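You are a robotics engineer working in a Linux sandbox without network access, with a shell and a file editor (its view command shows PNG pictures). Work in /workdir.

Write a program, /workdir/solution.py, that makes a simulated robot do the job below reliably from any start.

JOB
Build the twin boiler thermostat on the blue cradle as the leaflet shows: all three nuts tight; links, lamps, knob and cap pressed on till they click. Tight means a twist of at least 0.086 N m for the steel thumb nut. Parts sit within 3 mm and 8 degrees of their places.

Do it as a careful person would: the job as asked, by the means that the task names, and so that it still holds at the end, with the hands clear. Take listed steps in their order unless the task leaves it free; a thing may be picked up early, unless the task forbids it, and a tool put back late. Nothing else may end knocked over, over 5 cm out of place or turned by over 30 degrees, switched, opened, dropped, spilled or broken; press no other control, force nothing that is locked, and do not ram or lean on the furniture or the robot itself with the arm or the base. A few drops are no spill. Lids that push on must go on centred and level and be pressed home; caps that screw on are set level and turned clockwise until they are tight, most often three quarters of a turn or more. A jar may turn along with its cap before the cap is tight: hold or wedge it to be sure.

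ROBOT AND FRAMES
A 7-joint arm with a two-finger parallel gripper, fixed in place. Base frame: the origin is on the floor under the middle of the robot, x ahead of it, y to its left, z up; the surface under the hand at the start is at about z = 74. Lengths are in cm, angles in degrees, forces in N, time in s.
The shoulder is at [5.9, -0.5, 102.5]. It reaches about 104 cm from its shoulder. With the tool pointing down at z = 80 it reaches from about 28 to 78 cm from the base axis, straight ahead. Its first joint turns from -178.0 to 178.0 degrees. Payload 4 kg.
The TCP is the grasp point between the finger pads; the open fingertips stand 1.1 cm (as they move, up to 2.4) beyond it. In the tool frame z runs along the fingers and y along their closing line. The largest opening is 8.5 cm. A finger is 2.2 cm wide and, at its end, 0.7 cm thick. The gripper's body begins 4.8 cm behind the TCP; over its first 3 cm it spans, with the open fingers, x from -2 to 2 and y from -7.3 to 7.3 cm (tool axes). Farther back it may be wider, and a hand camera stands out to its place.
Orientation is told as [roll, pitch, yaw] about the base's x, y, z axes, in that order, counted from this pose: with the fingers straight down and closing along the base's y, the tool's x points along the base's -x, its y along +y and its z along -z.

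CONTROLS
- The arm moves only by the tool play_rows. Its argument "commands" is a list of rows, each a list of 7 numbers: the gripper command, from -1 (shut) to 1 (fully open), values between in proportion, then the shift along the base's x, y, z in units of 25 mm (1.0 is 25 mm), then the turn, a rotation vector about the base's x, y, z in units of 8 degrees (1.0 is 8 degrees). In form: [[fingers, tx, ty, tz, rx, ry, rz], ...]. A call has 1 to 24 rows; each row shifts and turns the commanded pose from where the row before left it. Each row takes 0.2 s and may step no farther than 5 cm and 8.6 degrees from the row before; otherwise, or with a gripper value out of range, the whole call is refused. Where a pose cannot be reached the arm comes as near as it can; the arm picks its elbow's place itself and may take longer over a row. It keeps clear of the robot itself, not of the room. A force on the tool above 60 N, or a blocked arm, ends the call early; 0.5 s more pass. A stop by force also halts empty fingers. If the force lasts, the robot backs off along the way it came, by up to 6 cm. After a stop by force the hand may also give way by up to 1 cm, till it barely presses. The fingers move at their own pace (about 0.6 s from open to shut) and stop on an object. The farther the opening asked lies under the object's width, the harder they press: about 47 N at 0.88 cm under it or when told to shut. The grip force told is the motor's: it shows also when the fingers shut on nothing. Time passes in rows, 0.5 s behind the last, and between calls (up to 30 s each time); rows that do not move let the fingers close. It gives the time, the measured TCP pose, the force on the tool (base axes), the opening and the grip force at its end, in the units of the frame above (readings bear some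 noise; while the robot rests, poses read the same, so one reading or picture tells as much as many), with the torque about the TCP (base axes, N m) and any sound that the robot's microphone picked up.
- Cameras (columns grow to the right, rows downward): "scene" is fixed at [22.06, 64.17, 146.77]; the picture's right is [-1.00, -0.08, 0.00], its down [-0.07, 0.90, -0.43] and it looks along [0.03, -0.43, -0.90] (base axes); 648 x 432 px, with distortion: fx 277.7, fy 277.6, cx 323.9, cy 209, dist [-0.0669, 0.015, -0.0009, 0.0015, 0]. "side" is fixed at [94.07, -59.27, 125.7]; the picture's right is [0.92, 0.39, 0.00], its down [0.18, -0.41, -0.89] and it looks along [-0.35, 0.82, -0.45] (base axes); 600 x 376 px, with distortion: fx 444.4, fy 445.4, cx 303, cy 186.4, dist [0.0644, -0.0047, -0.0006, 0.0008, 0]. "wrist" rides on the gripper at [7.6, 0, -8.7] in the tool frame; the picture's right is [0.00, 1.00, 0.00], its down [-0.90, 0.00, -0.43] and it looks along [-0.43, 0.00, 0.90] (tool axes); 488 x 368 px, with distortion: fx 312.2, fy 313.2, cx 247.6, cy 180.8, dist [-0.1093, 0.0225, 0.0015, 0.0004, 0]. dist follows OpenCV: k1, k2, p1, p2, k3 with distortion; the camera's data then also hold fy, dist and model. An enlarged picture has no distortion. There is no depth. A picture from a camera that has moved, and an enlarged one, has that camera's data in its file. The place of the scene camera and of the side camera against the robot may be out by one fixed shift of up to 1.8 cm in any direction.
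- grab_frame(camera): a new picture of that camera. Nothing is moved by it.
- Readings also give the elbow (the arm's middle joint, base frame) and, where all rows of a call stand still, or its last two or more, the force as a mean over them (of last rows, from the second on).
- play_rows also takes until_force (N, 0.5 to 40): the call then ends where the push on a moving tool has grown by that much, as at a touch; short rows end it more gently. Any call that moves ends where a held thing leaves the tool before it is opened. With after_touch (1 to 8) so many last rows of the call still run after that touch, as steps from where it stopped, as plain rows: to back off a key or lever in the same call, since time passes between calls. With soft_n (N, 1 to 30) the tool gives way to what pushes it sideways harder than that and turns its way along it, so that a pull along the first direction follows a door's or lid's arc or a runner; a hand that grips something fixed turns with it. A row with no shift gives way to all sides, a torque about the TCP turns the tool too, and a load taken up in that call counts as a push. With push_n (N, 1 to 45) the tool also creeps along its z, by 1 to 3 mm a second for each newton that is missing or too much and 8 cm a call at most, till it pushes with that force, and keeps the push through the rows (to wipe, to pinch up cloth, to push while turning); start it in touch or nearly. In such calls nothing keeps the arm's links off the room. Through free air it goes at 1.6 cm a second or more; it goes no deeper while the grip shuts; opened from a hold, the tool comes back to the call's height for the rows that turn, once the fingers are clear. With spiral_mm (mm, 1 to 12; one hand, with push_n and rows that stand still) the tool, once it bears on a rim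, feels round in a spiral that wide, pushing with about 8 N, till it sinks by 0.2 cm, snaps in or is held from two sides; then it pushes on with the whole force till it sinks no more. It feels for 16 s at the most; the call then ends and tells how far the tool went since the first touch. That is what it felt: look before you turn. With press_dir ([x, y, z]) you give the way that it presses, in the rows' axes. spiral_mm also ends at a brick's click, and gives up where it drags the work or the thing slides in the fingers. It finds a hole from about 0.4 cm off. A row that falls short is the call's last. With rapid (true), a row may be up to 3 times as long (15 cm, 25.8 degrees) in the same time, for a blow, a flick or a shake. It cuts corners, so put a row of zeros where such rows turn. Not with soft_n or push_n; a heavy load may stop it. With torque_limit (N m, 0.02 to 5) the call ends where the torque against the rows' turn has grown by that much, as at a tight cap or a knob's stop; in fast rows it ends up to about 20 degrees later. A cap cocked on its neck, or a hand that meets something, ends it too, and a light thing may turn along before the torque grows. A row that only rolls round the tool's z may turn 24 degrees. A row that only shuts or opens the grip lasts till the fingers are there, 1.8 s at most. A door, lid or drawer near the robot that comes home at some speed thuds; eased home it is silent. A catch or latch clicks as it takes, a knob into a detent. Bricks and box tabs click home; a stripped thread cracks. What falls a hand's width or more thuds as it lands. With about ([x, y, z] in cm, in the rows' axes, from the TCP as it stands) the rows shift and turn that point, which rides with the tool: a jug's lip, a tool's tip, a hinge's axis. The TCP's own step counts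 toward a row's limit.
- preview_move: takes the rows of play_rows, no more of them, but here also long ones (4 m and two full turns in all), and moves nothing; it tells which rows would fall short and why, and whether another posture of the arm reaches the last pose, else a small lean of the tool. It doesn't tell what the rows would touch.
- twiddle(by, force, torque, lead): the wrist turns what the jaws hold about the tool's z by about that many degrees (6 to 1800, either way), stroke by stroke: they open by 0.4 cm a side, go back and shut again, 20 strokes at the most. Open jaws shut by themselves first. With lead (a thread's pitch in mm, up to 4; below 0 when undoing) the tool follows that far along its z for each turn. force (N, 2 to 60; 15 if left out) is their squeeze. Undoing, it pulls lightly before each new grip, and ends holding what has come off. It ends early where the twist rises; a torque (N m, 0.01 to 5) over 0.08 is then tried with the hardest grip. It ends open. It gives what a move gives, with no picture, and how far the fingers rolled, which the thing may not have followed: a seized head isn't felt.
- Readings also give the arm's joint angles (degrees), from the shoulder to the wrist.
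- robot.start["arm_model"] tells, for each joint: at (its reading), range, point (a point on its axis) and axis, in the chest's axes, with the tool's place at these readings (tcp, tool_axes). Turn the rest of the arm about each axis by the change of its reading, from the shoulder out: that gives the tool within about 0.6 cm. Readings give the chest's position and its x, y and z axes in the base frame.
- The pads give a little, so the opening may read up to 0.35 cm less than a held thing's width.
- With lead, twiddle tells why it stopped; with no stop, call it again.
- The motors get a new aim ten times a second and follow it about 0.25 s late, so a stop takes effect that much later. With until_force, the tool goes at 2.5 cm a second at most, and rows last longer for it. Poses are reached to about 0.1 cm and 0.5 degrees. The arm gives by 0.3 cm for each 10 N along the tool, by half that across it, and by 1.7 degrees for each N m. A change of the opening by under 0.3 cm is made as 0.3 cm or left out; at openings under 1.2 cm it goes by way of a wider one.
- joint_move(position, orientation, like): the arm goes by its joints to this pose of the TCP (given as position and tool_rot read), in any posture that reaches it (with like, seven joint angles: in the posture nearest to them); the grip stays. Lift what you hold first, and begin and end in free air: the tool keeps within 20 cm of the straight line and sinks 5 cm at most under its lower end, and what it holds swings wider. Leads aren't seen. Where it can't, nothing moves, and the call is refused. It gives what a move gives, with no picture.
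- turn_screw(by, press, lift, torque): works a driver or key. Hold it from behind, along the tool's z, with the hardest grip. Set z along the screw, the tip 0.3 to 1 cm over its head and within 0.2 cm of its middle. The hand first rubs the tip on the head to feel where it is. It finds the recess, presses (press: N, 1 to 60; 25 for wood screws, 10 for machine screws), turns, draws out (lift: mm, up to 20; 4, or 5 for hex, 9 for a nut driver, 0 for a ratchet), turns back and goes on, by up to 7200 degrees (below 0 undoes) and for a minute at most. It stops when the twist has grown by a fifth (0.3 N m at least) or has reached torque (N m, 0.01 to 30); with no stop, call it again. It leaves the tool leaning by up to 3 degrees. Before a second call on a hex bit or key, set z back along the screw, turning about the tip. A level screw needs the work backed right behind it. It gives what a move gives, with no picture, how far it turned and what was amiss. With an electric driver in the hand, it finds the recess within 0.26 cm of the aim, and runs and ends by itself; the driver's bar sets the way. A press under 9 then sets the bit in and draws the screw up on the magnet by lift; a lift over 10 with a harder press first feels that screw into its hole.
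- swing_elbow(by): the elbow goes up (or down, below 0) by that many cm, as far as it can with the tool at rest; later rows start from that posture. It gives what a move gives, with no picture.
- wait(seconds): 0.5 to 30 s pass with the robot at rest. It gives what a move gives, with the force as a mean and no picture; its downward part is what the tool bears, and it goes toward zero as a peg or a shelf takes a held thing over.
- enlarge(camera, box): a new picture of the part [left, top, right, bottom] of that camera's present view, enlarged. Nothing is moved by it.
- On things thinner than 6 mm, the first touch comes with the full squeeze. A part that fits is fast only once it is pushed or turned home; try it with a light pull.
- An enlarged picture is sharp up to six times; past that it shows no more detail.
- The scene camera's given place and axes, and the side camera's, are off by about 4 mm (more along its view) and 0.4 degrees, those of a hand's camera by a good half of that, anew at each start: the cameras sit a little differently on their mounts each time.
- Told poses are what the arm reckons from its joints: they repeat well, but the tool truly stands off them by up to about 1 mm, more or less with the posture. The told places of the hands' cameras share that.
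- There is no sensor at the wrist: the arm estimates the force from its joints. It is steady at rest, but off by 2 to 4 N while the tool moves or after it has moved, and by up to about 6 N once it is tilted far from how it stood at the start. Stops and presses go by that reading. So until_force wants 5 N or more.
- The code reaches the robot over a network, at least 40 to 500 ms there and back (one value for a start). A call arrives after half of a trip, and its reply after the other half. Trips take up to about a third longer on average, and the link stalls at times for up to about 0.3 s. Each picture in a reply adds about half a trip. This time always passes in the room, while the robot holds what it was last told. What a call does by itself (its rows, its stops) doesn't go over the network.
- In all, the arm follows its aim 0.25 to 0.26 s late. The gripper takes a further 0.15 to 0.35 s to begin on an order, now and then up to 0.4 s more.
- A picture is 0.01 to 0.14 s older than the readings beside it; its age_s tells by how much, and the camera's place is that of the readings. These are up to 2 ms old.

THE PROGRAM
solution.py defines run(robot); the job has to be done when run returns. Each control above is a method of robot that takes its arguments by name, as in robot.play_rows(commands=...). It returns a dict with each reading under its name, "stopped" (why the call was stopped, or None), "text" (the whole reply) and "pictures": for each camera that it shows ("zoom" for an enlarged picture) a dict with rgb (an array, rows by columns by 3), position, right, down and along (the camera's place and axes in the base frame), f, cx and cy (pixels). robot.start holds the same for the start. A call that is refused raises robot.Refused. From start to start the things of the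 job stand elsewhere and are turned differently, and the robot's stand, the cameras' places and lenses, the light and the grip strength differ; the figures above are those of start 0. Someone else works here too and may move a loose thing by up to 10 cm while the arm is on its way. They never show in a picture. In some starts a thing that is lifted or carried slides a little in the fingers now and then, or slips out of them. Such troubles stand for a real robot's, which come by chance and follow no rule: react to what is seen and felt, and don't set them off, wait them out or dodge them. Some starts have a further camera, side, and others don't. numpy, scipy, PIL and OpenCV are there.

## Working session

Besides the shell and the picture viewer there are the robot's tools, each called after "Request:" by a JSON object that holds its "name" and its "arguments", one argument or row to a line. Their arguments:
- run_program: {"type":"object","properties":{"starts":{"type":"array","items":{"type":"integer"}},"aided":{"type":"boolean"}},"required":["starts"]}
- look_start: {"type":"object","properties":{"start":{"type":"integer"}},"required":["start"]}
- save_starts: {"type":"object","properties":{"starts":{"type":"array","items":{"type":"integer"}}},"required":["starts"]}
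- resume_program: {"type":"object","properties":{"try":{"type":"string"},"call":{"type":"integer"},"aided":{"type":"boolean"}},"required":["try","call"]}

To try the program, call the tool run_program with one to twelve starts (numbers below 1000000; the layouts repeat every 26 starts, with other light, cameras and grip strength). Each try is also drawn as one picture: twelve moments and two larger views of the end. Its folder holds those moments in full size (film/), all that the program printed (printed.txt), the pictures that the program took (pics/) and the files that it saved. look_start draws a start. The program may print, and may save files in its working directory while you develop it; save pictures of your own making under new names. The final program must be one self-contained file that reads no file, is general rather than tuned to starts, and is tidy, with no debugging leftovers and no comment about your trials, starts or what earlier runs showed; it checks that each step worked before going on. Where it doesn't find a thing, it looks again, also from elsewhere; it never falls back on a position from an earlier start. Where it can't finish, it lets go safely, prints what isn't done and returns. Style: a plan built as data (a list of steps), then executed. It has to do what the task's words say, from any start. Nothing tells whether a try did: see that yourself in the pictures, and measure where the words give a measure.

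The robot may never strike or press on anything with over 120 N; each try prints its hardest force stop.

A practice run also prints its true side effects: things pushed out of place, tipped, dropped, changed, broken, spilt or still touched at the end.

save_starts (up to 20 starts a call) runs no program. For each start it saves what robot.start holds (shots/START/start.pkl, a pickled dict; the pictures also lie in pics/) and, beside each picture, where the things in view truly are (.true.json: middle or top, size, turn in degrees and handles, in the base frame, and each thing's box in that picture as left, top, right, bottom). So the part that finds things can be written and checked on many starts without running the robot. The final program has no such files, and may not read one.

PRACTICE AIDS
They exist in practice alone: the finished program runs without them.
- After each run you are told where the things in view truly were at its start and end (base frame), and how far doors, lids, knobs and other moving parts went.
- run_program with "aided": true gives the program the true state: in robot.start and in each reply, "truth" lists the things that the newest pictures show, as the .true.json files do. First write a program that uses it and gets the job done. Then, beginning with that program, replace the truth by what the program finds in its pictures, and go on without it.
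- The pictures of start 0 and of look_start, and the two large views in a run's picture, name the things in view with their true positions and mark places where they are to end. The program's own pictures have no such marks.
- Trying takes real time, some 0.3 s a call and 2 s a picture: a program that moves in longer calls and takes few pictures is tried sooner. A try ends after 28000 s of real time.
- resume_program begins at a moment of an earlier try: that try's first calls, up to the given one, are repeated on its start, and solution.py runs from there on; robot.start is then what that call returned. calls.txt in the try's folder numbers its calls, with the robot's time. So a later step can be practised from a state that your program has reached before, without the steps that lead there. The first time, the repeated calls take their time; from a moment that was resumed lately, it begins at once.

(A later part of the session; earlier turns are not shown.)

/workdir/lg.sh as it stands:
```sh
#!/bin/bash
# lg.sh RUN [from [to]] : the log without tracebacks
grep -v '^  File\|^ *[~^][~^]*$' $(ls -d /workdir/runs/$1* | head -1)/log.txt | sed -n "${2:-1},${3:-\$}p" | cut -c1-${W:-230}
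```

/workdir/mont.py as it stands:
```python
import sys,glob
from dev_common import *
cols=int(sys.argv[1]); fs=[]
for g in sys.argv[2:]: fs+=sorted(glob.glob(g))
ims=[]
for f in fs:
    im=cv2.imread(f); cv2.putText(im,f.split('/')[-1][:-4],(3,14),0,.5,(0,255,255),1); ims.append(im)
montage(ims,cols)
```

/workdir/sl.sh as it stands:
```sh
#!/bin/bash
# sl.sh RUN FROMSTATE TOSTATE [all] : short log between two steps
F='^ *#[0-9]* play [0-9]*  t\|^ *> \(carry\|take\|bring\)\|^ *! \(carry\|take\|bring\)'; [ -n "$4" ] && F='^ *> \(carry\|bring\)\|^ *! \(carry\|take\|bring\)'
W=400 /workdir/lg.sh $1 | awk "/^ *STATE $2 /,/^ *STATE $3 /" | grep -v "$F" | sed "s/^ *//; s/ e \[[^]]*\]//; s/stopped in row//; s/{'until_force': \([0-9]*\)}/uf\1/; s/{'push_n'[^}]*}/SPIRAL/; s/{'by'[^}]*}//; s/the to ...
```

```bash
cd /workdir; python3 mont.py 4 'runs/025_start0/f10[35].jpg' 'runs/025_start0/f13[689].jpg' 'runs/025_start0/f14[124].jpg'; ./sl.sh 025_start0 18 19 all | head -24
```

```text
STATE 18 call 591
> do knob (2432s)
> take knob (2432s)
#592 play 12 t1382 [75.95, -4.39, 82.09] F [-0.5, -0.3, -0.6] w 3.39 0.0 j3 -20 
f136 knob q0.76 s0.76 v0.88 [ 0.22 -0.2 0.19 -0.24 -0.36 -0.38]
f137 knob q0.73 s0.67 v0.88 [ 0.01 -0.09 0.01 -0. -0. -0.4 ]
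#594 play 1 t1383 [76.16, -4.63, 79.67] F [-1.4, 0.5, -0.6] w 3.39 0.1 j3 -20 
#595 play 5 uf9 t1385 [76.2, -4.58, 77.19] F [-2.8, 2.6, 0.5] w 3.39 0.1 j3 -20 
#596 play 2 t1386 [76.24, -4.57, 77.41] F [-0.3, 2.1, 2.4] w 2.37 37.1 j3 -20 
#597 play 4 t1388 [76.16, -4.58, 78.74] F [-0.2, -0.6, 0.0] w 2.37 37.4 j3 -20 
#598 play 19 t1392 [57.53, 26.31, 92.82] F [-2.6, 1.4, -0.8] w 2.37 37.5 j3 -23 
f138 hood q0.87 s0.87 v0.39 [-0.11 -0.01 0.02 0.02 -0.01 0.21]
f139 knob q0.63 s0.62 v0.80 [ 0. -0.01 -0.03 -0.33 0.3 -0.1 ]
f140 knob q0.63 s0.63 v0.80 [ 0.01 -0.01 -0.04 -0.5 0.29 -0.32]
#601 play 1 t1394 [57.47, 26.29, 92.51] F [-1.4, 1.2, -0.9] w 2.37 36.6 j3 -23 
#602 play 2 t1395 [57.47, 26.27, 91.61] F [-2.2, 1.4, -0.4] w 2.37 36.9 j3 -23 
> put knob (2450s)
#603 play 15 uf7 t1397 [57.41, 26.28, 91.06] F [-1.9, -0.4, 0.9] w 2.37 37.2 j3 -22 8: TOUCH
= lower 0.99
#604 play 13 uf22 t1400 [57.44, 26.34, 91.05] F [-0.3, -1.6, -0.2] w 2.37 37.3 j3 -22 9: TOUCH
#605 play 16 uf40 t1403 [57.55, 26.38, 91.04] F [-2.6, -0.4, 2.3] w 2.37 37.3 j3 -23 15: TOUCH
#606 play 2 t1405 [57.47, 26.27, 90.97] F [-2.0, -0.1, 1.1] w 3.04 0.8 j3 -23 
#607 play 4 t1406 [57.34, 26.22, 95.94] F [-2.6, -0.3, -1.2] w 3.04 0.1 j3 -23 
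= put 0.0
```

View /workdir/v.png

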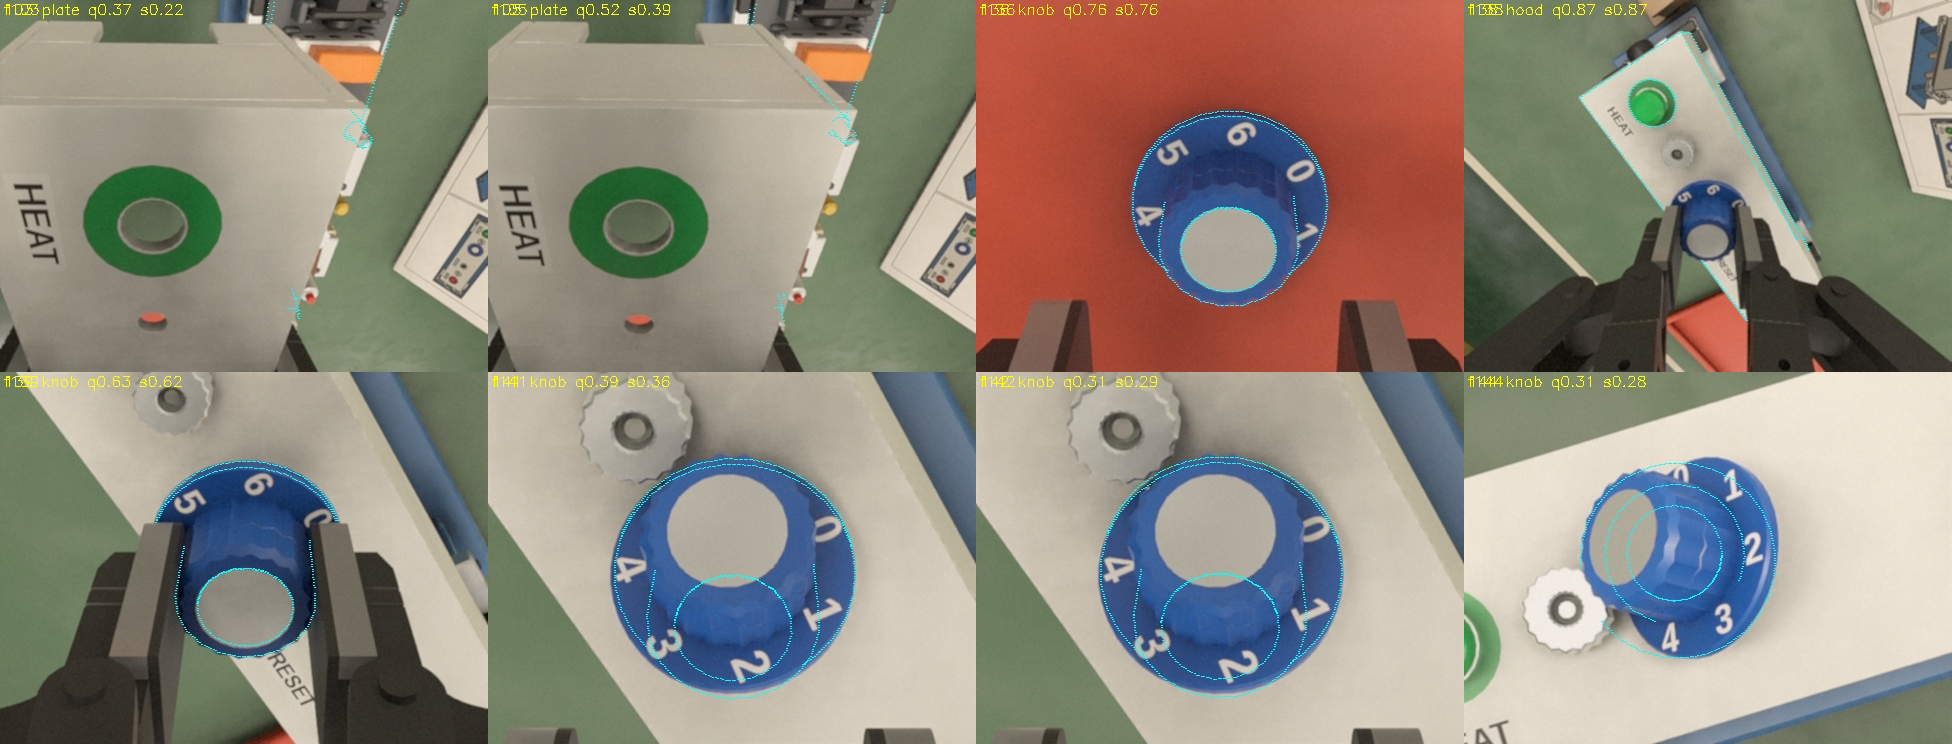

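```bash
cd /workdir; for r in 025_start5 025_start21 022_start1 022_start2 022_start13; do echo == $r; W=220 ./sl.sh $r 18 19 | grep -v '^> do\|STATE' | tail -n +4 | head -14; done
```

```text
== 025_start5
f137 hood q0.80 s0.86 v0.54 [ 0.07 -0.11 -0. 0.02 0.02 -0.14]
f138 knob q0.67 s0.75 v0.80 [-0.05 -0.03 -0.02 -0.02 0.42 0.33]
f139 knob q0.63 s0.66 v0.79 [-0.01 -0.03 -0.05 -0.28 1.35 -0.02]
> put knob (2256s)
#594 play 15 uf7 t1407 [46.88, 43.81, 89.82] F [-1.7, -1.8, 2.6] w 2.4 47.0 j3 -25 12: TOUCH
= lower 0.25
#595 play 9 uf22 t1410 [46.9, 43.86, 89.8] F [-0.6, -1.5, 2.5] w 2.4 47.5 j3 -25 9: TOUCH
#596 play 13 uf40 t1413 [46.9, 43.88, 89.54] F [-6.2, -6.7, 33.3] w 2.4 47.3 j3 -25 heard: snap
= put 1.0
== 025_start21
f151 hood q0.82 s0.83 v0.55 [ 0.15 -0.17 0.01 -0.03 -0.03 0.2 ]
f152 knob q0.64 s0.69 v0.79 [-0.04 -0.01 -0.03 0.05 -0.67 0.13]
f153 knob q0.63 s0.69 v0.79 [-0.01 -0.01 -0.08 0.04 -0.85 0.67]
> put knob (2457s)
#691 play 15 uf7 t1579 [57.47, 33.31, 89.89] F [0.0, 2.0, 0.2] w 2.41 41.2 j3 -15 15: TOUCH
= lower 0.17
#692 play 9 uf22 t1582 [57.47, 33.28, 89.77] F [0.6, 0.8, 0.2] w 2.41 41.6 j3 -15 heard: snap 9: TOUCH
= put 1.0
== 022_start1
f127 hood q0.89 s0.92 v0.47 [ 0.05 -0.01 0.01 0. 0.01 -0.04]
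f128 knob q0.68 s0.70 v0.77 [-0.01 -0. -0.01 -0.17 -0.26 -0.02]
f129 knob q0.68 s0.69 v0.77 [-0. -0. -0.02 -0.23 -0.27 -0.04]
> press knob (1410s)
#503 play 15 uf7 t1192 [53.83, 29.9, 90.9] F [-1.2, 0.1, 3.3] w 2.3 44.4 j3 -24 8: TOUCH
= lower 1.17
#504 play 3 SPIRAL t1196 [53.75, 29.67, 89.83] F [-0.3, 0.1, 2.8] w 2.3 44.4 j3 -25 : [-0.07, -0.24, -1.05] 3: it sank and bears again, or is held from two sides
#505 play 5 uf7 t1198 [53.76, 29.68, 89.83] F [-0.4, 0.3, 1.9] w 2.3 44.0 j3 -25 5: TOUCH
= lower 0.1
#506 play 8 uf22 t1200 [53.77, 29.72, 89.82] F [-1.1, -0.1, 1.6] w 2.3 43.5 j3 -25 8: TOUCH
#507 play 12 uf40 t1203 [53.79, 29.78, 89.68] F [-7.8, -5.8, 34.7] w 2.3 43.9 j3 -24 heard: snap
f130 knob q0.80 s0.80 v0.89 [ 0.03 -0.11 0.02 0.09 -0.12 -0.05]
= inspect 0.02
== 022_start2
f136 hood q0.89 s0.94 v0.49 [-0.05 -0.04 0.01 0.01 0.01 -0.07]
f137 knob q0.63 s0.67 v0.78 [-0.03 -0.02 -0.01 0.1 -0.38 -0.02]
f138 knob q0.62 s0.66 v0.78 [-0.01 -0.02 -0.05 0.12 -0.47 -0.09]
> press knob (1534s)
#538 play 15 uf7 t1333 [39.57, 36.93, 90.94] F [0.6, 1.1, 1.3] w 2.31 61.6 j3 -25 7: TOUCH
= lower 1.21
#539 play 3 SPIRAL t1337 [39.46, 36.78, 89.87] F [0.7, -0.2, 1.7] w 2.31 60.4 j3 -25 : [-0.11, -0.16, -1.05] 3: it sank and bears again, or is held from two sides
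#540 play 5 uf7 t1338 [39.48, 36.8, 89.87] F [1.2, 0.7, 1.9] w 2.31 60.4 j3 -25 4: TOUCH
= lower 0.14
#541 play 9 uf22 t1341 [39.51, 36.81, 89.86] F [-0.6, -0.6, 2.3] w 2.31 60.8 j3 -25 9: TOUCH
#542 play 12 uf40 t1344 [39.55, 36.84, 89.69] F [-5.7, -6.7, 36.5] w 2.31 60.1 j3 -25 heard: snap
f139 knob q0.75 s0.76 v0.89 [ 0.02 -0.05 0.01 -0.02 -0.05 0.29]
= inspect 0.01
== 022_start13
f120 hood q0.89 s0.91 v0.50 [-0.03 -0.04 0.02 -0. 0. -0.11]
f121 knob q0.65 s0.66 v0.78 [-0.03 -0.02 -0.04 -0.17 -0.59 -0.05]
f122 knob q0.65 s0.66 v0.78 [-0.01 -0.02 -0.08 -0.21 -0.72 -0.17]
> press knob (1349s)
#470 play 15 uf7 t1151 [50.26, 26.21, 90.91] F [-1.2, -1.0, 0.2] w 2.33 25.9 j3 -27 7: TOUCH
= lower 1.22
#471 play 3 SPIRAL t1155 [50.19, 26.05, 89.88] F [-2.1, -0.2, 1.7] w 2.33 24.7 j3 -27 : [-0.07, -0.2, -1.04] 3: it sank and bears again, or is held from two sides
#472 play 6 uf7 t1157 [50.21, 26.06, 89.88] F [-1.3, -0.1, 2.2] w 2.33 24.9 j3 -27 5: TOUCH
= lower 0.19
#473 play 9 uf22 t1159 [50.24, 26.08, 89.85] F [-1.4, -1.3, 3.9] w 2.33 24.9 j3 -27 9: TOUCH
#474 play 12 uf40 t1162 [50.28, 26.11, 89.63] F [-10.4, -6.7, 37.7] w 2.33 25.5 j3 -27 heard: snap
f123 knob q0.75 s0.74 v0.89 [ 0.04 -0.06 0.01 -0.08 -0.09 0. ]
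= inspect 0.01
```

```bash
cd /workdir; for r in 025_start0 025_start5 025_start12 025_start21 022_start1 022_start2 022_start13; do echo -n "$r: "; ./lg.sh $r | awk '/> do /{printf " | %s", $3 ($4 ~ /^\(/ ? "" : " " substr($4,1,3))} /= lower/{printf " %s",$3} /push_n/{printf " S"} /snap/{printf "*"}'; echo; done
```

```text
025_start0:  | back pla 0.38 0.24 | left sle 4.99 S 0.05 | right sle 0.11 | left gla 0.15 | right gla 0.12 1.33 S 0.17 | left ter 0.08 0.07 | right ter 0.1 | left lin 0.73 S 0.04* | right lin 0.72 S 0.12* | control the 0.27 0.25 | safety lim -0.27 | clamp bar 1.53 S 0.06 | middle nut 0.73 S 0.38 | hood S S S | hood 1.02 S 0.11 | left nut 0.68 S 0.35 | right nut 0.64 S 0.26 | green lam 0.74* | red lam -0.15* | knob 0.99 | knob | knob | knob | knob | knob | knob | knob
025_start5:  | back pla -0.0 | left sle S S 0.03 0.01 -0.03 | right sle 0.06 | left gla 0.02 | right gla 0.08 | left ter 0.02 | right ter -0.01 | left lin 0.9 S 0.28* | right lin 0.22* | control the -0.0 0.07 | safety lim 0.06 5.05 S 0.11 | clamp bar S S S S S 0.1 | middle nut 0.55 | hood -0.0 | left nut 0.54 | right nut 0.95 S 0.55 | green lam 0.17* | red lam 0.93 S 0.01* | knob 0.25* | reset cap 0.17*
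025_start12:  | back pla 0.11 | left sle 0.04 | right sle 0.36 S 0.34 | right sle 0.25 S 0.23 | right sle 4.9 S 4.63 S 0.17 -0.05 | right sle -0.07 | right sle 0.05 | left gla 0.02 | right gla -0.0 | left ter -0.03 | right ter 0.13 | left lin 0.65 S 0.11* | right lin 0.13* | control the -0.06 -0.0 | safety lim | safety lim | safety lim | safety lim | safety lim | safety lim | safety lim | safety lim
025_start21:  | back pla 0.72 S 0.04 | left sle 0.11 | right sle 0.04 | left gla -0.05 | right gla -0.04 0.01 | left ter 0.01 | right ter -0.04 | left lin 0.12* | right lin 0.63 S 0.14 | right lin | right lin 0.61 S 0.07* | control the 0.13 0.11 | safety lim 0.16 | clamp bar -0.07 | middle nut 0.5 | middle nut | hood S S S S S 0.07 | left nut 0.39 | right nut 0.68 S 0.36 | right nut | green lam | green lam 0.03* | red lam 0.09* | knob 0.17* | reset cap 0.13*
022_start1:  | back pla 0.07 | left sle 0.01 | right sle 0.04 | left gla 0.02 | right gla -0.01 | left ter 0.04 | right ter -0.1 | left lin 0.16* | right lin 0.05* | control the 0.09 -0.02 | safety lim -0.05 | clamp bar -0.04 | middle nut 0.44 | hood | hood | hood 0.09 0.03 | left nut 0.66 S 0.37 | right nut 0.71 S 0.36 | green lam 0.08* | red lam 0.01* | knob 1.17 S 0.1* | reset cap 0.55*
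022_start2:  | back pla 0.01 0.04 | left sle 0.07 | right sle 0.25 | left gla -0.0 | right gla | right gla 0.13 0.02 | left ter 0.08 | right ter -0.03 | left lin 0.08* | right lin 0.12* | control the 4.71 S 0.02 | safety lim | safety lim | safety lim | safety lim | safety lim 0.05 | clamp bar -0.05 | middle nut 0.55 | hood -0.01 | left nut 0.39 | right nut 0.78 S 0.43 | green lam 0.1* | red lam 0.06* | knob 1.21 S 0.14* | reset cap 0.05*
022_start13:  | back pla 0.11 | left sle 0.05 | right sle 0.06 | left gla 0.08 | right gla -0.02 | left ter 0.04 | right ter 0.06 | left lin 0.17* | right lin 0.14* | control the 0.13 | safety lim -0.11 0.02 | clamp bar 0.02 | middle nut 0.8 S 0.27 | hood 0.07 | left nut 0.43 | right nut 0.42 | green lam 0.06* | red lam 0.05* | knob 1.22 S 0.19* | reset cap 0.05*
```

```bash
cd /workdir; ./sl.sh 025_start12 2 3 | head -90
```

```text
STATE 2 call 65
> do right sleeve (165s)
f014 sleeve q0.85 s0.84 v0.89 [-0.05 -0.05 -0.06 0.21 -0.08 -0.7 ]
f015 sleeve q0.83 s0.81 v0.89 [ 0. -0. -0. 0. -0. 0.09]
#69 play 5 uf9 t133 [58.6, 50.23, 81.81] F [0.2, 1.3, 3.0] w 2.75 0.1 j3 15 
f016 plate q0.86 s0.80 v0.56 [ 0.02 0.02 0.01 -0.01 -0.01 -0.22]
f017 sleeve q0.70 s0.81 v0.90 [-0.02 -0.04 -0.01 0. -0.47 0.12]
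f018 sleeve q0.70 s0.81 v0.90 [-0.03 -0.04 0. 0. -0.47 0.13]
> put right sleeve (186s)
#77 play 7 uf7 t146 [61.02, 29.59, 88.35] F [0.7, 1.3, 2.1] w 1.72 41.8 j3 41 
#78 play 9 uf7 t149 [61.0, 29.54, 84.17] F [1.6, 2.6, 4.7] w 1.72 42.0 j3 40 
#79 play 7 uf7 t150 [60.99, 29.54, 84.17] F [0.8, 2.9, 3.5] w 1.72 42.5 j3 40 5: TOUCH
= lower 0.36
#80 play 3 SPIRAL t168 [61.03, 29.59, 84.17] F [-1.4, 1.1, 8.2] w 1.72 42.2 j3 39 : [-0.02, 0.04, -0.03]
#83 play 7 uf7 t171 [60.98, 29.66, 84.15] F [0.9, 0.0, -0.2] w 1.72 42.6 j3 38 5: TOUCH
= lower 0.34
! put the sleeve stops 0.3 cm above its place
! do the sleeve stops 0.3 cm above its place
> do right sleeve (243s)
f019 plate q0.84 s0.79 v0.70 [-0.05 -0.01 0.01 0.01 0.01 0.2 ]
f020 sleeve q0.76 s0.80 v0.90 [ 0.04 0.03 0.11 -0.41 -0.13 -0.31]
f021 sleeve q0.76 s0.82 v0.90 [ 0.02 0.03 0.21 -0.37 0.61 -0.28]
> put right sleeve (261s)
#91 play 7 uf7 t187 [61.95, 28.66, 88.43] F [0.1, 2.2, 1.3] w 1.72 42.7 j3 -10 
#92 play 9 uf7 t190 [61.94, 28.73, 84.21] F [1.0, 3.3, 0.9] w 1.72 42.0 j3 -10 
#93 play 7 uf7 t192 [61.96, 28.73, 84.16] F [1.8, 2.5, 2.0] w 1.72 42.1 j3 -10 6: TOUCH
= lower 0.25
#94 play 3 SPIRAL t209 [61.95, 28.82, 84.14] F [0.1, -0.9, 10.1] w 1.72 42.1 j3 -11 : [0.0, 0.07, -0.03]
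#96 play 6 uf7 t212 [61.95, 28.84, 84.14] F [0.7, -0.5, 0.1] w 1.72 42.0 j3 -12 5: TOUCH
= lower 0.23
! put the sleeve stops 0.2 cm above its place
! do the sleeve stops 0.2 cm above its place
> do right sleeve (317s)
f022 rack q0.95 s0.94 v0.35 [-0.05 0. 0.01 0.02 -0.01 0.11]
f023 sleeve q0.41 s0.50 v0.90 [-0. -0.02 -0.01 -0.04 0.01 0.04]
f024 sleeve q0.47 s0.66 v0.89 [-0.15 -0.02 0.44 0.05 3.91 -0.31]
#103 play 8 uf7 t224 [43.04, 60.74, 88.34] F [0.5, 2.0, 7.2] w 1.72 41.7 j3 2 
#104 play 10 uf7 t226 [43.06, 60.79, 88.29] F [2.1, 2.5, 1.4] w 1.72 42.3 j3 2 3: TOUCH
= lower 4.9
#105 play 3 SPIRAL t243 [43.01, 60.73, 88.13] F [3.0, 3.8, 8.9] w 1.72 42.8 j3 1 : [-0.03, -0.05, -0.19]
#108 play 2 uf7 t246 [42.88, 60.56, 88.14] F [1.2, 3.1, 6.7] w 1.72 43.1 j3 1 
#109 play 9 uf7 t247 [42.85, 60.55, 88.02] F [1.8, 3.4, 1.5] w 1.72 43.1 j3 1 3: TOUCH
= lower 4.63
#110 play 3 SPIRAL t260 [42.73, 60.31, 83.56] F [-0.2, 2.3, 3.6] w 1.72 42.2 j3 0 : [-0.16, -0.26, -4.44] 3: it sank and bears again, or is held from two sides
#111 play 6 uf7 t262 [42.74, 60.31, 83.56] F [0.2, 2.6, 3.3] w 1.72 42.3 j3 0 6: TOUCH
= lower 0.17
f025 sleeve q0.44 s0.28 v0.81 [-0.35 -0.88 -0.16 0.34 -0.46 0.42]
> examine sleeve (414s)
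find sleeve (True,) [0.72, 0.72, 0.62] [42.3 57.72 81.05] [-0.86 -0.5 0.06]
f026 sleeve q0.55 s0.43 v0.99 [-0.15 -0.14 -0.13 0.58 0.1 -4.65]
f027 sleeve q0.52 s0.38 v0.99 [-0.05 0.07 -0.01 0. 0. -0.26]
f028 sleeve q0.65 s0.54 v0.99 [ 0.26 0.2 -0.1 0.49 0.1 5.19]
f029 sleeve q0.64 s0.53 v0.99 [ 0. 0.02 -0.01 0. 0. -0.02]
#124 play 5 uf9 t290 [42.25, 57.46, 82.86] F [1.6, 3.2, 3.0] w 2.2 0.1 j3 0 
f030 sleeve q0.48 s0.31 v0.98 [-0.03 0.02 -0.03 -0. 0.19 0.27]
f031 sleeve q0.55 s0.38 v0.98 [-0.01 0.03 0.18 0.05 9.83 -0.32]
f032 sleeve q0.45 s0.24 v0.95 [ 0.01 0.07 1.05 -0.12 -16.14 0.45]
f033 sleeve q0.47 s0.32 v1.00 [ 0. 0.01 0.34 -0.1 20.39 -0.08]
f034 sleeve q0.56 s0.41 v0.99 [ 0. -0.02 0.84 -0.12 13.98 0.07]
f035 sleeve q0.55 s0.38 v0.98 [-0.01 0.03 0.18 0.05 9.83 -0.32]
f036 sleeve q0.54 s0.38 v0.98 [-0. 0.03 0.25 0.04 -9.85 -0.42]
f037 sleeve q0.54 s0.37 v0.98 [ 0.01 0.03 0.37 0.09 -29.53 -0.43]
f038 sleeve q0.56 s0.39 v0.98 [ 0.02 0.03 0.57 0.11 -49.95 0.12]
#131 play 6 uf7 t306 [27.34, 52.34, 77.55] F [2.2, 2.3, 0.1] w 1.03 47.7 j3 28 6: TOUCH
= lower -0.05
f039 sleeve q0.94 s0.95 v0.93 [-0.02 0.58 0.06 -0.21 -0.52 2.4 ]
f040 sleeve q0.92 s0.91 v0.94 [-0.08 0.05 0.01 -0. -0. 0.06]
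#137 play 5 uf9 t317 [28.45, 52.37, 76.66] F [3.5, 1.9, 0.9] w 2.24 0.0 j3 7 
! do the sleeve slipped out of the fingers
> do right sleeve (484s)
> look_round (484s)
find sleeve (True,) [0.75, 0.75, 0.73] [26.18 62.2 74.74] [-0.87 -0.5 0.05]
stock: dropped [] missing []
> examine sleeve (493s)
find sleeve (True,) [0.9, 0.9, 0.61] [26.16 62.18 74.82] [-0.86 -0.5 0.04]
f041 sleeve q0.94 s0.94 v0.95 [-0.02 0.04 0.06 -0.27 -0.48 0.1 ]
f042 sleeve q0.92 s0.90 v0.95 [-0.08 0.03 0.01 -0. -0. 0.02]
#151 play 5 uf9 t348 [26.5, 62.04, 76.67] F [2.0, 2.0, 2.1] w 2.16 0.0 j3 5 
f043 sleeve q0.83 s0.88 v0.97 [ 0.07 -0.04 0.01 -0.19 0.41 -0.15]
f044 sleeve q0.83 s0.88 v0.97 [ 0.12 -0.05 -0.07 -0.28 0.5 -0.11]
#159 play 7 uf7 t365 [26.28, 52.91, 77.64] F [1.5, 1.2, 3.4] w 1.21 41.8 j3 40 7: TOUCH
= lower -0.07
f045 sleeve q0.87 s0.83 v0.94 [-0.14 -0.03 0.04 -0.06 0.11 -0. ]
f046 sleeve q0.88 s0.83 v0.94 [-0. -0.01 0. -0. 0. 0.07]
#165 play 6 uf9 t378 [27.86, 51.99, 81.74] F [0.7, 2.6, 2.0] w 2.68 0.1 j3 -2 
! do the sleeve slipped out of the fingers
> do right sleeve (550s)
> look_round (550s)
find sleeve (True,) [0.62, 0.31] [28.09 52.44 76.64] [0.01 0.02 1. ]
stock: dropped [] missing []
```

```bash
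cd /workdir; ./sl.sh 025_start12 10 11 | head -20; python3 mont.py 4 'runs/025_start12/f01[78].jpg' 'runs/025_start12/f02[145].jpg' $(ls runs/025_start12/f*.jpg | tail -22 | head -7)
```

```text
STATE 10 call 376
> do safety limiter (1053s)
> examine limiter (1053s)
find limiter (True,) [0.78, 0.74, 0.65] [64.12 40.05 75.9 ] [0.02 1. 0.02]
f107 limiter q0.53 s0.72 v0.62 [ 0.03 -0.03 0.04 0.07 -0.3 0.13]
f108 limiter q0.55 s0.71 v0.62 [ 0.04 -0.03 0.01 0. -0. -0.06]
#384 play 5 uf9 t802 [60.26, 41.9, 77.54] F [-0.5, 2.2, 1.3] w 2.05 0.0 j3 -6 
f109 rack q0.00 s0.00 v0.00 [0. 0. 0. 0. 0. 0.]
! do the rack does not show where it should
> do safety limiter (1101s)
f110 rack q0.00 s0.00 v0.00 [0. 0. 0. 0. 0. 0.]
! do the rack does not show where it should
> do safety limiter (1111s)
f111 rack q0.00 s0.00 v0.00 [0. 0. 0. 0. 0. 0.]
! do the rack does not show where it should
> do safety limiter (1114s)
f112 rack q0.00 s0.00 v0.00 [0. 0. 0. 0. 0. 0.]
! do the rack does not show where it should
> do safety limiter (1125s)
f113 rack q0.00 s0.00 v0.00 [0. 0. 0. 0. 0. 0.]
```

View /workdir/v.png

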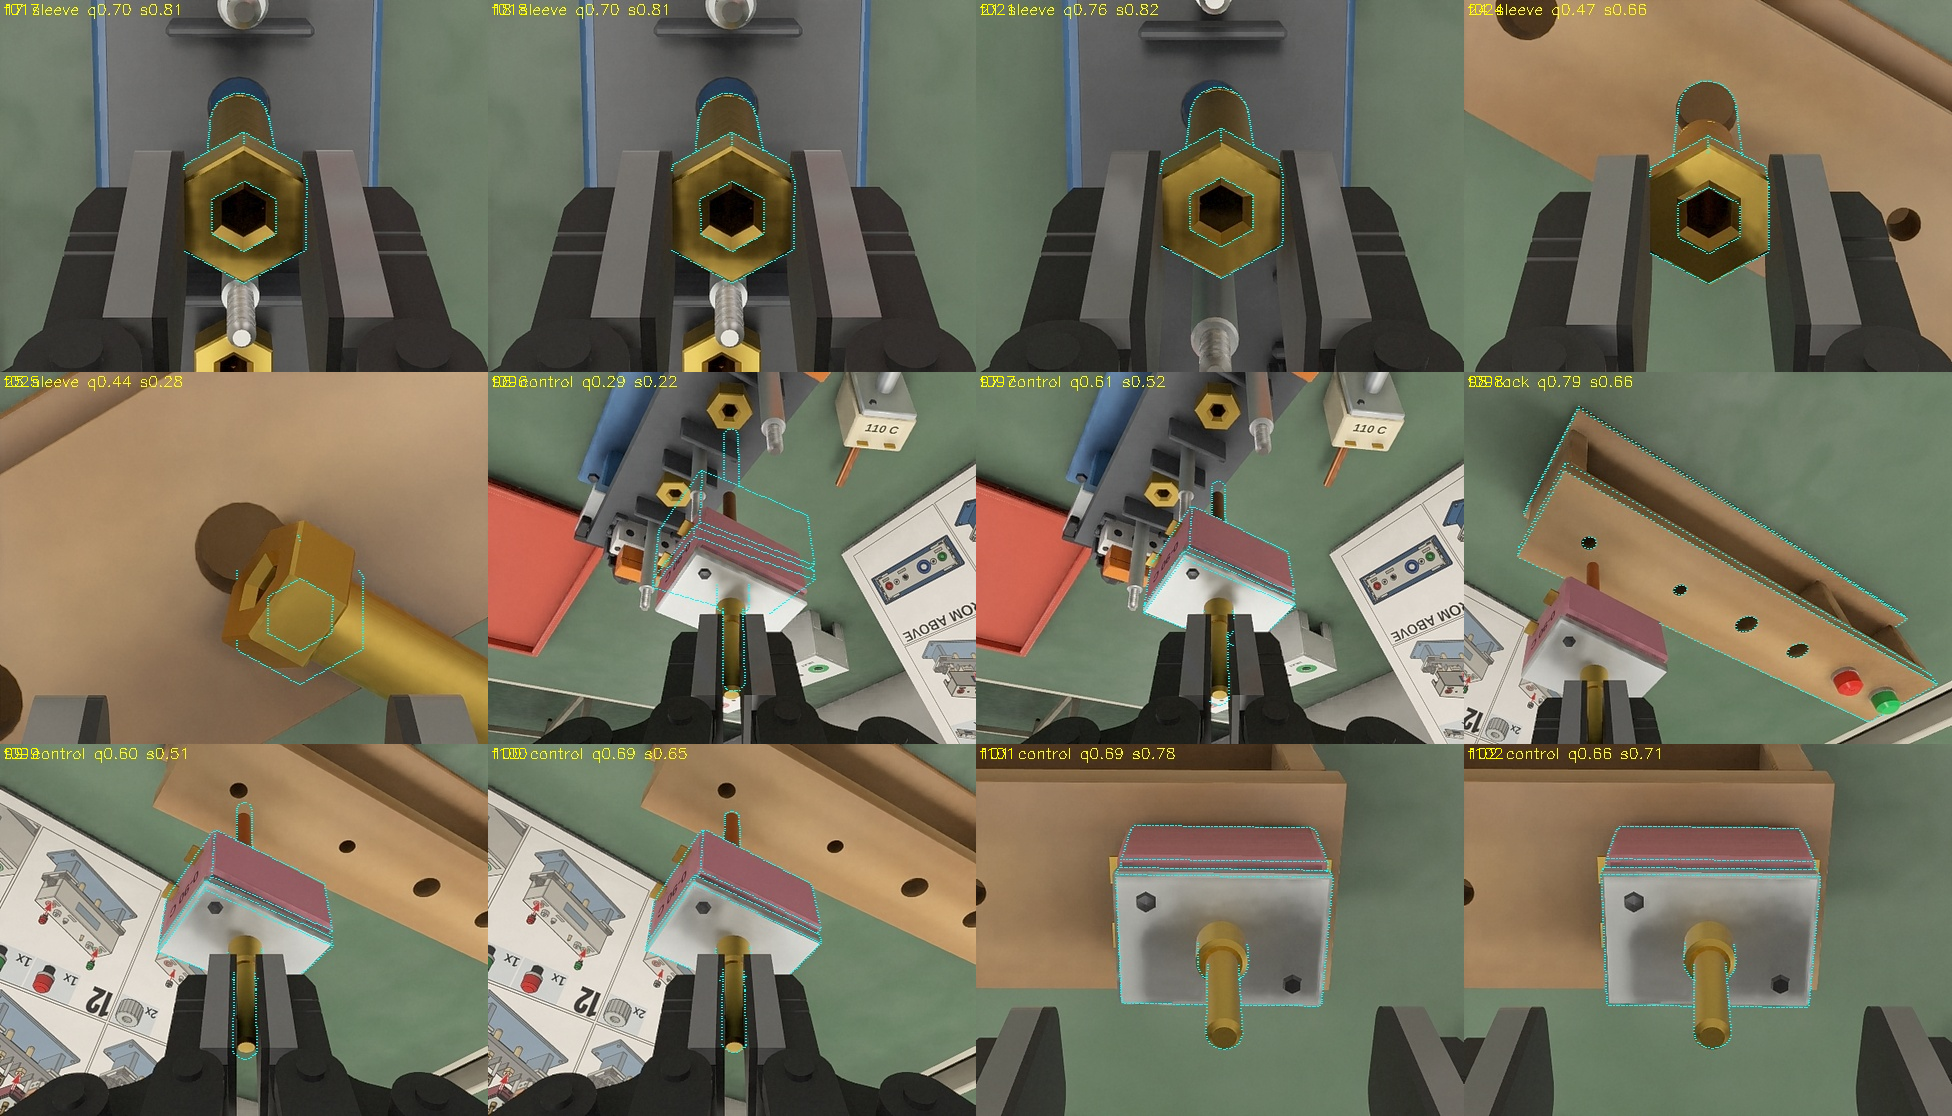

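```bash
cd /workdir; ./sl.sh 025_start21 8 9 | head -60; ./sl.sh 025_start21 12 13 | tail -n +8 | head -50
```

```text
STATE 8 call 182
> do right link (429s)
f054 link q0.81 s0.91 v1.00 [ 0.2 -0.08 0.03 0.61 0.33 2.25]
f055 link q0.79 s0.87 v1.00 [ 0.01 -0.01 0. 0. 0. -0.04]
#187 play 5 uf9 t336 [68.18, 8.95, 77.1] F [0.5, 0.9, -0.5] w 3.63 0.0 j3 -25 
f056 plate q0.83 s0.83 v0.47 [ 0.12 -0.12 -0. 0.01 -0.01 0.15]
f057 terminal q0.77 s0.91 v0.76 [-0. 0.02 -0. -0.01 -0.07 -0.06]
f058 link q0.54 s0.86 v0.97 [-0.01 -0. 0.01 -0.16 1.73 -0.16]
f059 link q0.55 s0.90 v0.97 [-0.01 -0. -0. -0.29 2.45 -0.22]
> put right link (455s)
#196 play 12 uf7 t347 [64.87, 25.84, 86.35] F [1.2, 0.8, 0.9] w 2.61 39.7 j3 -25 9: TOUCH
= lower 0.63
#197 play 3 SPIRAL t365 [64.8, 25.97, 85.82] F [-1.3, -3.5, 8.3] w 2.61 39.3 j3 -24 : [-0.02, 0.08, 0.0]
#201 play 5 uf7 t369 [64.77, 25.97, 85.86] F [0.6, -1.1, 1.6] w 2.61 39.5 j3 -24 5: TOUCH
= lower 0.14
#202 play 9 uf22 t372 [64.77, 25.96, 85.84] F [0.3, -1.9, 2.4] w 2.61 38.6 j3 -24 9: TOUCH
#203 play 12 uf40 t375 [64.82, 25.92, 85.77] F [-8.6, -7.7, 31.8] w 2.61 39.7 j3 -24 
= put 0.0
> press right link link (552s)
f060 link q0.82 s0.87 v0.85 [ 0.02 0.03 -0.16 0.63 0.56 0.53]
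= inspect 0.24
#212 play 16 uf30 t388 [64.94, 25.8, 86.94] F [-4.8, -3.0, 24.5] w 0.0 38.5 j3 -25 
#216 play 8 uf40 t393 [64.99, 25.76, 86.93] F [-9.2, -5.1, 36.5] w 0.0 39.0 j3 -25 
#220 play 8 uf40 t397 [65.0, 25.77, 86.91] F [-10.3, -5.1, 39.0] w 0.0 38.5 j3 -25 
f061 link q0.87 s0.87 v0.91 [ 0.04 0.03 -0.15 0.73 0.58 0.63]
= inspect 0.25
! press the link does not go home
! do the link does not go home
> do right link (597s)
> press right link link (601s)
f062 link q0.72 s0.85 v1.00 [-0.11 0.02 -0.12 -0.24 -0.14 0.65]
= inspect 0.28
#232 play 17 uf30 t418 [64.98, 25.75, 86.95] F [-4.8, -4.1, 25.4] w 0.0 38.6 j3 16 
#236 play 8 uf40 t423 [65.05, 25.73, 86.92] F [-8.2, -4.7, 35.1] w 0.0 38.6 j3 16 
#240 play 8 uf40 t428 [65.03, 25.73, 86.9] F [-8.4, -5.0, 38.3] w 0.0 39.1 j3 16 
f063 link q0.92 s0.90 v1.00 [-0.02 0.07 0.07 0.52 0.43 0.27]
= inspect 0.47
! press the link does not go home
! do the link does not go home
> do right link (652s)
f064 link q0.85 s0.88 v0.89 [0.09 0.01 0.1 0.97 0.7 0.32]
#251 play 6 uf9 t445 [64.99, 25.68, 85.83] F [0.8, 0.3, 1.1] w 3.63 0.1 j3 -21 
f065 plate q0.82 s0.82 v0.46 [ 0.02 0.03 -0. 0.01 -0.01 0.02]
f066 terminal q0.77 s0.92 v0.77 [ 0.08 -0.02 0.01 -0. -0.05 -0.07]
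f067 link q0.32 s0.84 v0.98 [ 0.05 0.01 0.05 -0.14 -1.2 -0.01]
f068 link q0.34 s0.89 v0.97 [-0.01 0.04 0.13 -0.26 2.32 -0.07]
> put right link (673s)
#260 play 12 uf7 t455 [65.07, 25.66, 86.43] F [2.4, 1.7, -0.9] w 2.61 48.2 j3 -21 8: TOUCH
= lower 0.61
#261 play 3 SPIRAL t472 [64.96, 25.79, 85.87] F [-1.3, -3.2, 6.8] w 2.61 47.8 j3 -21 : [-0.1, 0.13, 0.0]
#264 play 5 uf7 t476 [64.91, 25.83, 85.9] F [2.0, -1.5, 3.4] w 2.61 48.2 j3 -21 5: TOUCH
= lower 0.07
#265 play 8 uf22 t478 [64.93, 25.82, 85.85] F [-4.4, -7.0, 22.8] w 2.61 47.9 j3 -21 
#269 play 12 uf40 t484 [64.94, 25.81, 85.82] F [-8.6, -9.3, 35.0] w 2.61 48.5 j3 -21 
= put 0.0
> press right link link (775s)
f069 link q0.85 s0.88 v0.88 [-0.04 0.03 -0.3 0.63 0.57 1.03]
= inspect 0.1
#278 play 17 uf30 t497 [65.01, 25.8, 86.94] F [-6.1, -2.8, 23.2] w 0.0 38.9 j3 -21 
#282 play 8 uf40 t502 [65.05, 25.77, 86.91] F [-9.5, -4.9, 35.1] w 0.0 38.5 j3 -21 
f099 nut q0.44 s0.62 v1.00 [-0. 0.06 -0.05 0.06 -0.7 -0.4 ]
> put middle nut (1045s)
#393 play 12 uf7 t716 [59.31, 31.18, 88.64] F [2.3, 0.7, -0.3] w 1.58 39.9 j3 6 9: TOUCH
= lower 0.5
= put 0.0
> screw middle nut nut (1064s)
f100 nut q0.69 s0.68 v1.00 [ 0.07 0.02 0.3 0.28 0.02 -0.49]
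= inspect 0.74
#420 twid 0 t824 [59.33, 31.22, 88.18] F [0.0, 2.1, 1.3] w 2.48 0.1 j3 -16 fingers rolled: 40.0 strokes: 1
#425 twid 0 t843 [59.37, 31.19, 88.15] F [0.7, 1.2, -0.8] w 2.48 0.2 j3 -17 fingers rolled: 40.0 strokes: 1
#430 twid 0 t868 [59.3, 31.18, 88.17] F [2.0, -0.2, -0.5] w 2.48 0.1 j3 -25 fingers rolled: 2.0 strokes: 2 stopped: the twist at the wrist rose to the torque asked for
f101 nut q0.69 s0.72 v1.00 [ 0.01 0.01 -0.12 0.51 -0.23 0.23]
= inspect 0.31
! screw the nut does not get tight
! do the nut does not get tight
> do middle nut (1331s)
> screw middle nut nut (1336s)
f102 nut q0.69 s0.53 v0.97 [-0.03 -0.06 -0.6 -0.07 -0.07 -0.11]
= inspect -0.16
#439 twid 0 t896 [59.38, 31.15, 88.21] F [0.7, 0.4, -0.4] w 2.41 0.1 j3 16 fingers rolled: 2.0 strokes: 2 stopped: the twist at the wrist rose to the torque asked for
f103 nut q0.72 s0.68 v1.00 [ 0.01 -0.02 -0.34 -0.18 0.55 -1.16]
= inspect 0.1
STATE 13 call 441
```

```bash
cd /workdir; ./sl.sh 025_start21 8 9 all | tail -n 32;  ./sl.sh 025_start21 8 9 all | sed -n '18,34p'; ./sl.sh 025_start21 15 16 | tail -n 16;  ./sl.sh 025_start21 16 17 | head -50
```

```text
= lower 0.07
#265 play 8 uf22 t478 [64.93, 25.82, 85.85] F [-4.4, -7.0, 22.8] w 2.61 47.9 j3 -21 
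#266 play 1 t479 [64.93, 25.82, 85.86] F [-1.8, -5.6, 15.2] w 2.61 48.5 j3 -21 
#267 play 1 t480 [64.92, 25.83, 85.87] F [0.2, -4.6, 9.7] w 2.61 48.0 j3 -21 
#268 play 1 t481 [64.91, 25.84, 85.89] F [1.6, -3.8, 5.6] w 2.61 48.2 j3 -21 
#269 play 12 uf40 t484 [64.94, 25.81, 85.82] F [-8.6, -9.3, 35.0] w 2.61 48.5 j3 -21 
#270 play 1 t484 [64.94, 25.81, 85.84] F [-4.8, -7.2, 23.3] w 2.61 48.4 j3 -21 
#271 play 1 t485 [64.93, 25.82, 85.86] F [-1.5, -5.4, 13.9] w 2.61 48.6 j3 -21 
#272 play 1 t486 [64.92, 25.83, 85.87] F [0.1, -4.6, 9.7] w 2.61 48.5 j3 -21 
#273 play 2 t488 [64.9, 25.83, 85.89] F [1.7, 0.8, 0.9] w 3.33 0.1 j3 -21 
#274 play 4 t490 [64.93, 26.04, 90.37] F [0.6, 0.5, -1.8] w 3.33 0.0 j3 -22 
= put 0.0
> press right link link (775s)
f069 link q0.85 s0.88 v0.88 [-0.04 0.03 -0.3 0.63 0.57 1.03]
= inspect 0.1
#276 play 2 t492 [64.94, 26.01, 90.36] F [0.6, 0.4, -1.3] w 0.0 35.9 j3 -22 
#277 play 3 t493 [64.98, 25.78, 89.94] F [0.3, 0.9, 0.1] w 0.0 35.8 j3 -21 
#278 play 17 uf30 t497 [65.01, 25.8, 86.94] F [-6.1, -2.8, 23.2] w 0.0 38.9 j3 -21 
#279 play 1 t498 [64.99, 25.79, 86.96] F [-2.7, -1.7, 15.4] w 0.0 38.5 j3 -21 
#280 play 1 t499 [65.01, 25.79, 86.98] F [-2.6, -1.1, 10.7] w 0.0 38.7 j3 -21 
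#281 play 1 t499 [65.0, 25.79, 86.99] F [-1.5, -0.5, 6.7] w 0.0 38.5 j3 -21 
#282 play 8 uf40 t502 [65.05, 25.77, 86.91] F [-9.5, -4.9, 35.1] w 0.0 38.5 j3 -21 
#283 play 1 t502 [65.05, 25.77, 86.94] F [-5.6, -2.3, 23.5] w 0.0 38.8 j3 -21 
#284 play 1 t503 [65.03, 25.76, 86.96] F [-2.9, -1.0, 15.4] w 0.0 39.0 j3 -21 
#285 play 1 t504 [65.02, 25.77, 86.98] F [-1.5, -0.8, 10.1] w 0.0 39.0 j3 -21 
#286 play 8 uf40 t506 [65.04, 25.77, 86.82] F [-11.1, -5.2, 37.0] w 0.0 39.0 j3 -21 heard: snap
#287 play 1 t507 [65.02, 25.76, 86.84] F [-6.3, -2.9, 23.8] w 0.0 39.1 j3 -21 
#288 play 1 t508 [65.0, 25.76, 86.85] F [-3.6, -1.8, 14.9] w 0.0 38.5 j3 -21 
#289 play 1 t509 [64.99, 25.76, 86.87] F [-1.7, -1.0, 9.4] w 0.0 38.7 j3 -21 
#290 play 4 t510 [64.9, 25.76, 91.08] F [1.5, 0.6, -1.4] w 0.0 36.2 j3 -21 
#291 play 2 t512 [64.92, 25.74, 91.08] F [1.2, 1.1, -2.0] w 4.22 0.0 j3 -21 
STATE 9 call 291
#195 play 2 t344 [64.83, 25.77, 86.8] F [1.8, 1.4, -0.1] w 2.61 38.6 j3 -25 
> put right link (455s)
#196 play 12 uf7 t347 [64.87, 25.84, 86.35] F [1.2, 0.8, 0.9] w 2.61 39.7 j3 -25 9: TOUCH
= lower 0.63
#197 play 3 SPIRAL t365 [64.8, 25.97, 85.82] F [-1.3, -3.5, 8.3] w 2.61 39.3 j3 -24 : [-0.02, 0.08, 0.0]
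#198 play 1 t365 [64.79, 25.93, 85.83] F [-1.6, -2.1, 5.9] w 2.61 38.7 j3 -24 
#199 play 1 t366 [64.8, 25.94, 85.83] F [-2.2, -2.7, 5.2] w 2.61 39.5 j3 -24 
#200 play 1 t367 [64.77, 25.95, 85.85] F [-0.5, -1.8, 2.5] w 2.61 39.2 j3 -24 
#201 play 5 uf7 t369 [64.77, 25.97, 85.86] F [0.6, -1.1, 1.6] w 2.61 39.5 j3 -24 5: TOUCH
= lower 0.14
#202 play 9 uf22 t372 [64.77, 25.96, 85.84] F [0.3, -1.9, 2.4] w 2.61 38.6 j3 -24 9: TOUCH
#203 play 12 uf40 t375 [64.82, 25.92, 85.77] F [-8.6, -7.7, 31.8] w 2.61 39.7 j3 -24 
#204 play 1 t376 [64.82, 25.92, 85.79] F [-3.3, -5.6, 19.4] w 2.61 39.6 j3 -24 
#205 play 1 t376 [64.8, 25.94, 85.81] F [-0.9, -4.3, 12.7] w 2.61 39.4 j3 -24 
#206 play 1 t377 [64.8, 25.95, 85.82] F [-0.4, -3.4, 9.0] w 2.61 39.7 j3 -24 
#207 play 2 t379 [64.77, 25.95, 85.85] F [1.9, 0.6, -0.7] w 3.33 0.2 j3 -25 
#208 play 4 t381 [64.63, 26.26, 90.32] F [2.0, 2.3, -0.8] w 3.33 0.2 j3 -25 
= inspect 0.23
#582 twid 0 t1334 [63.35, 27.23, 89.48] F [-0.1, 0.8, -0.6] w 2.48 0.0 j3 -10 fingers rolled: 40.0 strokes: 1
#587 twid 0 t1354 [63.29, 27.28, 89.51] F [1.3, 1.1, -0.6] w 2.48 0.0 j3 -11 fingers rolled: 40.0 strokes: 1
#592 twid 0 t1378 [63.32, 27.21, 89.5] F [0.7, -0.1, 0.1] w 2.28 0.0 j3 -21 fingers rolled: 1.0 strokes: 2 stopped: the twist at the wrist rose to the torque asked for
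f128 nut q0.69 s0.59 v1.00 [-0.04 -0.09 0. 0.14 0.3 0.65]
= inspect 0.42
! screw the nut does not get tight
! do the nut does not get tight
> do right nut (2226s)
> screw right nut nut (2231s)
f129 nut q0.73 s0.58 v1.00 [-0.03 -0.17 -0.51 0.2 -0.04 -0.39]
= inspect -0.09
#601 twid 0 t1406 [63.32, 27.2, 89.55] F [1.0, 1.1, -0.4] w 2.41 0.1 j3 20 fingers rolled: 2.0 strokes: 2 stopped: the twist at the wrist rose to the torque asked for
f130 nut q0.75 s0.65 v1.00 [-0.05 -0.11 -0.36 -0.11 0.73 -0.87]
= inspect 0.06
STATE 16 call 603
STATE 16 call 603
> do green lamp (2266s)
f131 green lamp q0.24 s0.90 v0.92 [ 0.14 -0.03 -0.02 0.37 0.05 -1.43]
> examine green lamp (2273s)
find green lamp (True,) [0.82, 0.69, 0.26] [42.86 63.6 80.31] [0. 0.01 1. ]
f132 green lamp q0.17 s0.89 v0.90 [ 0. -0.01 -0.02 0.35 0.01 -0.7 ]
> examine green lamp (2281s)
find green lamp (True,) [0.82, 0.69, 0.27] [42.83 63.59 80.31] [0. 0.01 1. ]
f133 green lamp q0.22 s0.88 v0.90 [ 0.08 -0.01 -0.01 0.29 0.04 -1.01]
> examine green lamp (2289s)
find green lamp (True,) [0.82, 0.69, 0.28] [42.82 63.59 80.31] [0. 0.01 1. ]
f134 green lamp q0.21 s0.76 v0.78 [-0.06 0.24 0.04 -0.43 0.07 -0.14]
> examine green lamp (2298s)
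find green lamp (True,) [0.82, 0.68, 0.27] [42.82 63.59 80.31] [0. 0.01 1. ]
f135 green lamp q0.29 s0.89 v0.85 [-0.08 0.01 -0.02 0.07 -0.08 1.23]
> examine green lamp (2308s)
find green lamp (True,) [0.81, 0.7, 0.28] [42.82 63.59 80.31] [0. 0.01 1. ]
f136 green lamp q0.21 s0.90 v0.91 [ 0. -0.01 -0.01 0.3 -0.02 -0.05]
> examine green lamp (2316s)
find green lamp (True,) [0.81, 0.68, 0.26] [42.81 63.58 80.3 ] [0. 0.01 1. ]
f137 green lamp q0.23 s0.91 v0.85 [-0.06 0.06 -0.02 0.07 -0.2 -0.2 ]
! do no way is found to take the green lamp
> do green lamp (2324s)
> examine green lamp (2324s)
find green lamp (True,) [0.81, 0.68, 0.27] [42.81 63.58 80.31] [0. 0.01 1. ]
f138 green lamp q0.28 s0.83 v0.76 [ 0.2 0.14 0.02 -0.09 0.37 0.11]
> examine green lamp (2333s)
find green lamp (True,) [0.81, 0.69, 0.26] [42.83 63.61 80.3 ] [0. 0.01 1. ]
f139 green lamp q0.50 s0.90 v0.89 [-0.06 -0.1 0.01 0.09 -0.03 -0.2 ]
f140 green lamp q0.50 s0.90 v0.89 [-0. -0. 0. 0. -0. 0.11]
#648 play 6 uf9 t1500 [42.44, 63.04, 82.92] F [2.4, 0.0, 0.2] w 2.48 0.0 j3 5 
f141 hood q0.87 s0.93 v0.53 [ 0.04 0.07 -0. 0. 0. -0.15]
f142 green lamp q0.35 s0.74 v0.86 [ 0.02 0.03 0.04 0.05 -0.16 0.03]
f143 green lamp q0.45 s0.31 v1.00 [ 0.25 0.04 1.17 0.5 -18.76 0.9 ]
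> put green lamp (2358s)
#656 play 14 uf7 t1514 [53.46, 37.81, 89.65] F [1.1, 1.2, -0.3] w 1.49 35.7 j3 36 14: TOUCH
= lower 0.03
#657 play 8 uf22 t1517 [53.42, 37.79, 89.52] F [1.7, 1.2, 0.1] w 1.49 35.4 j3 36 heard: snap 8: TOUCH
= put 1.0
STATE 17 call 659
```

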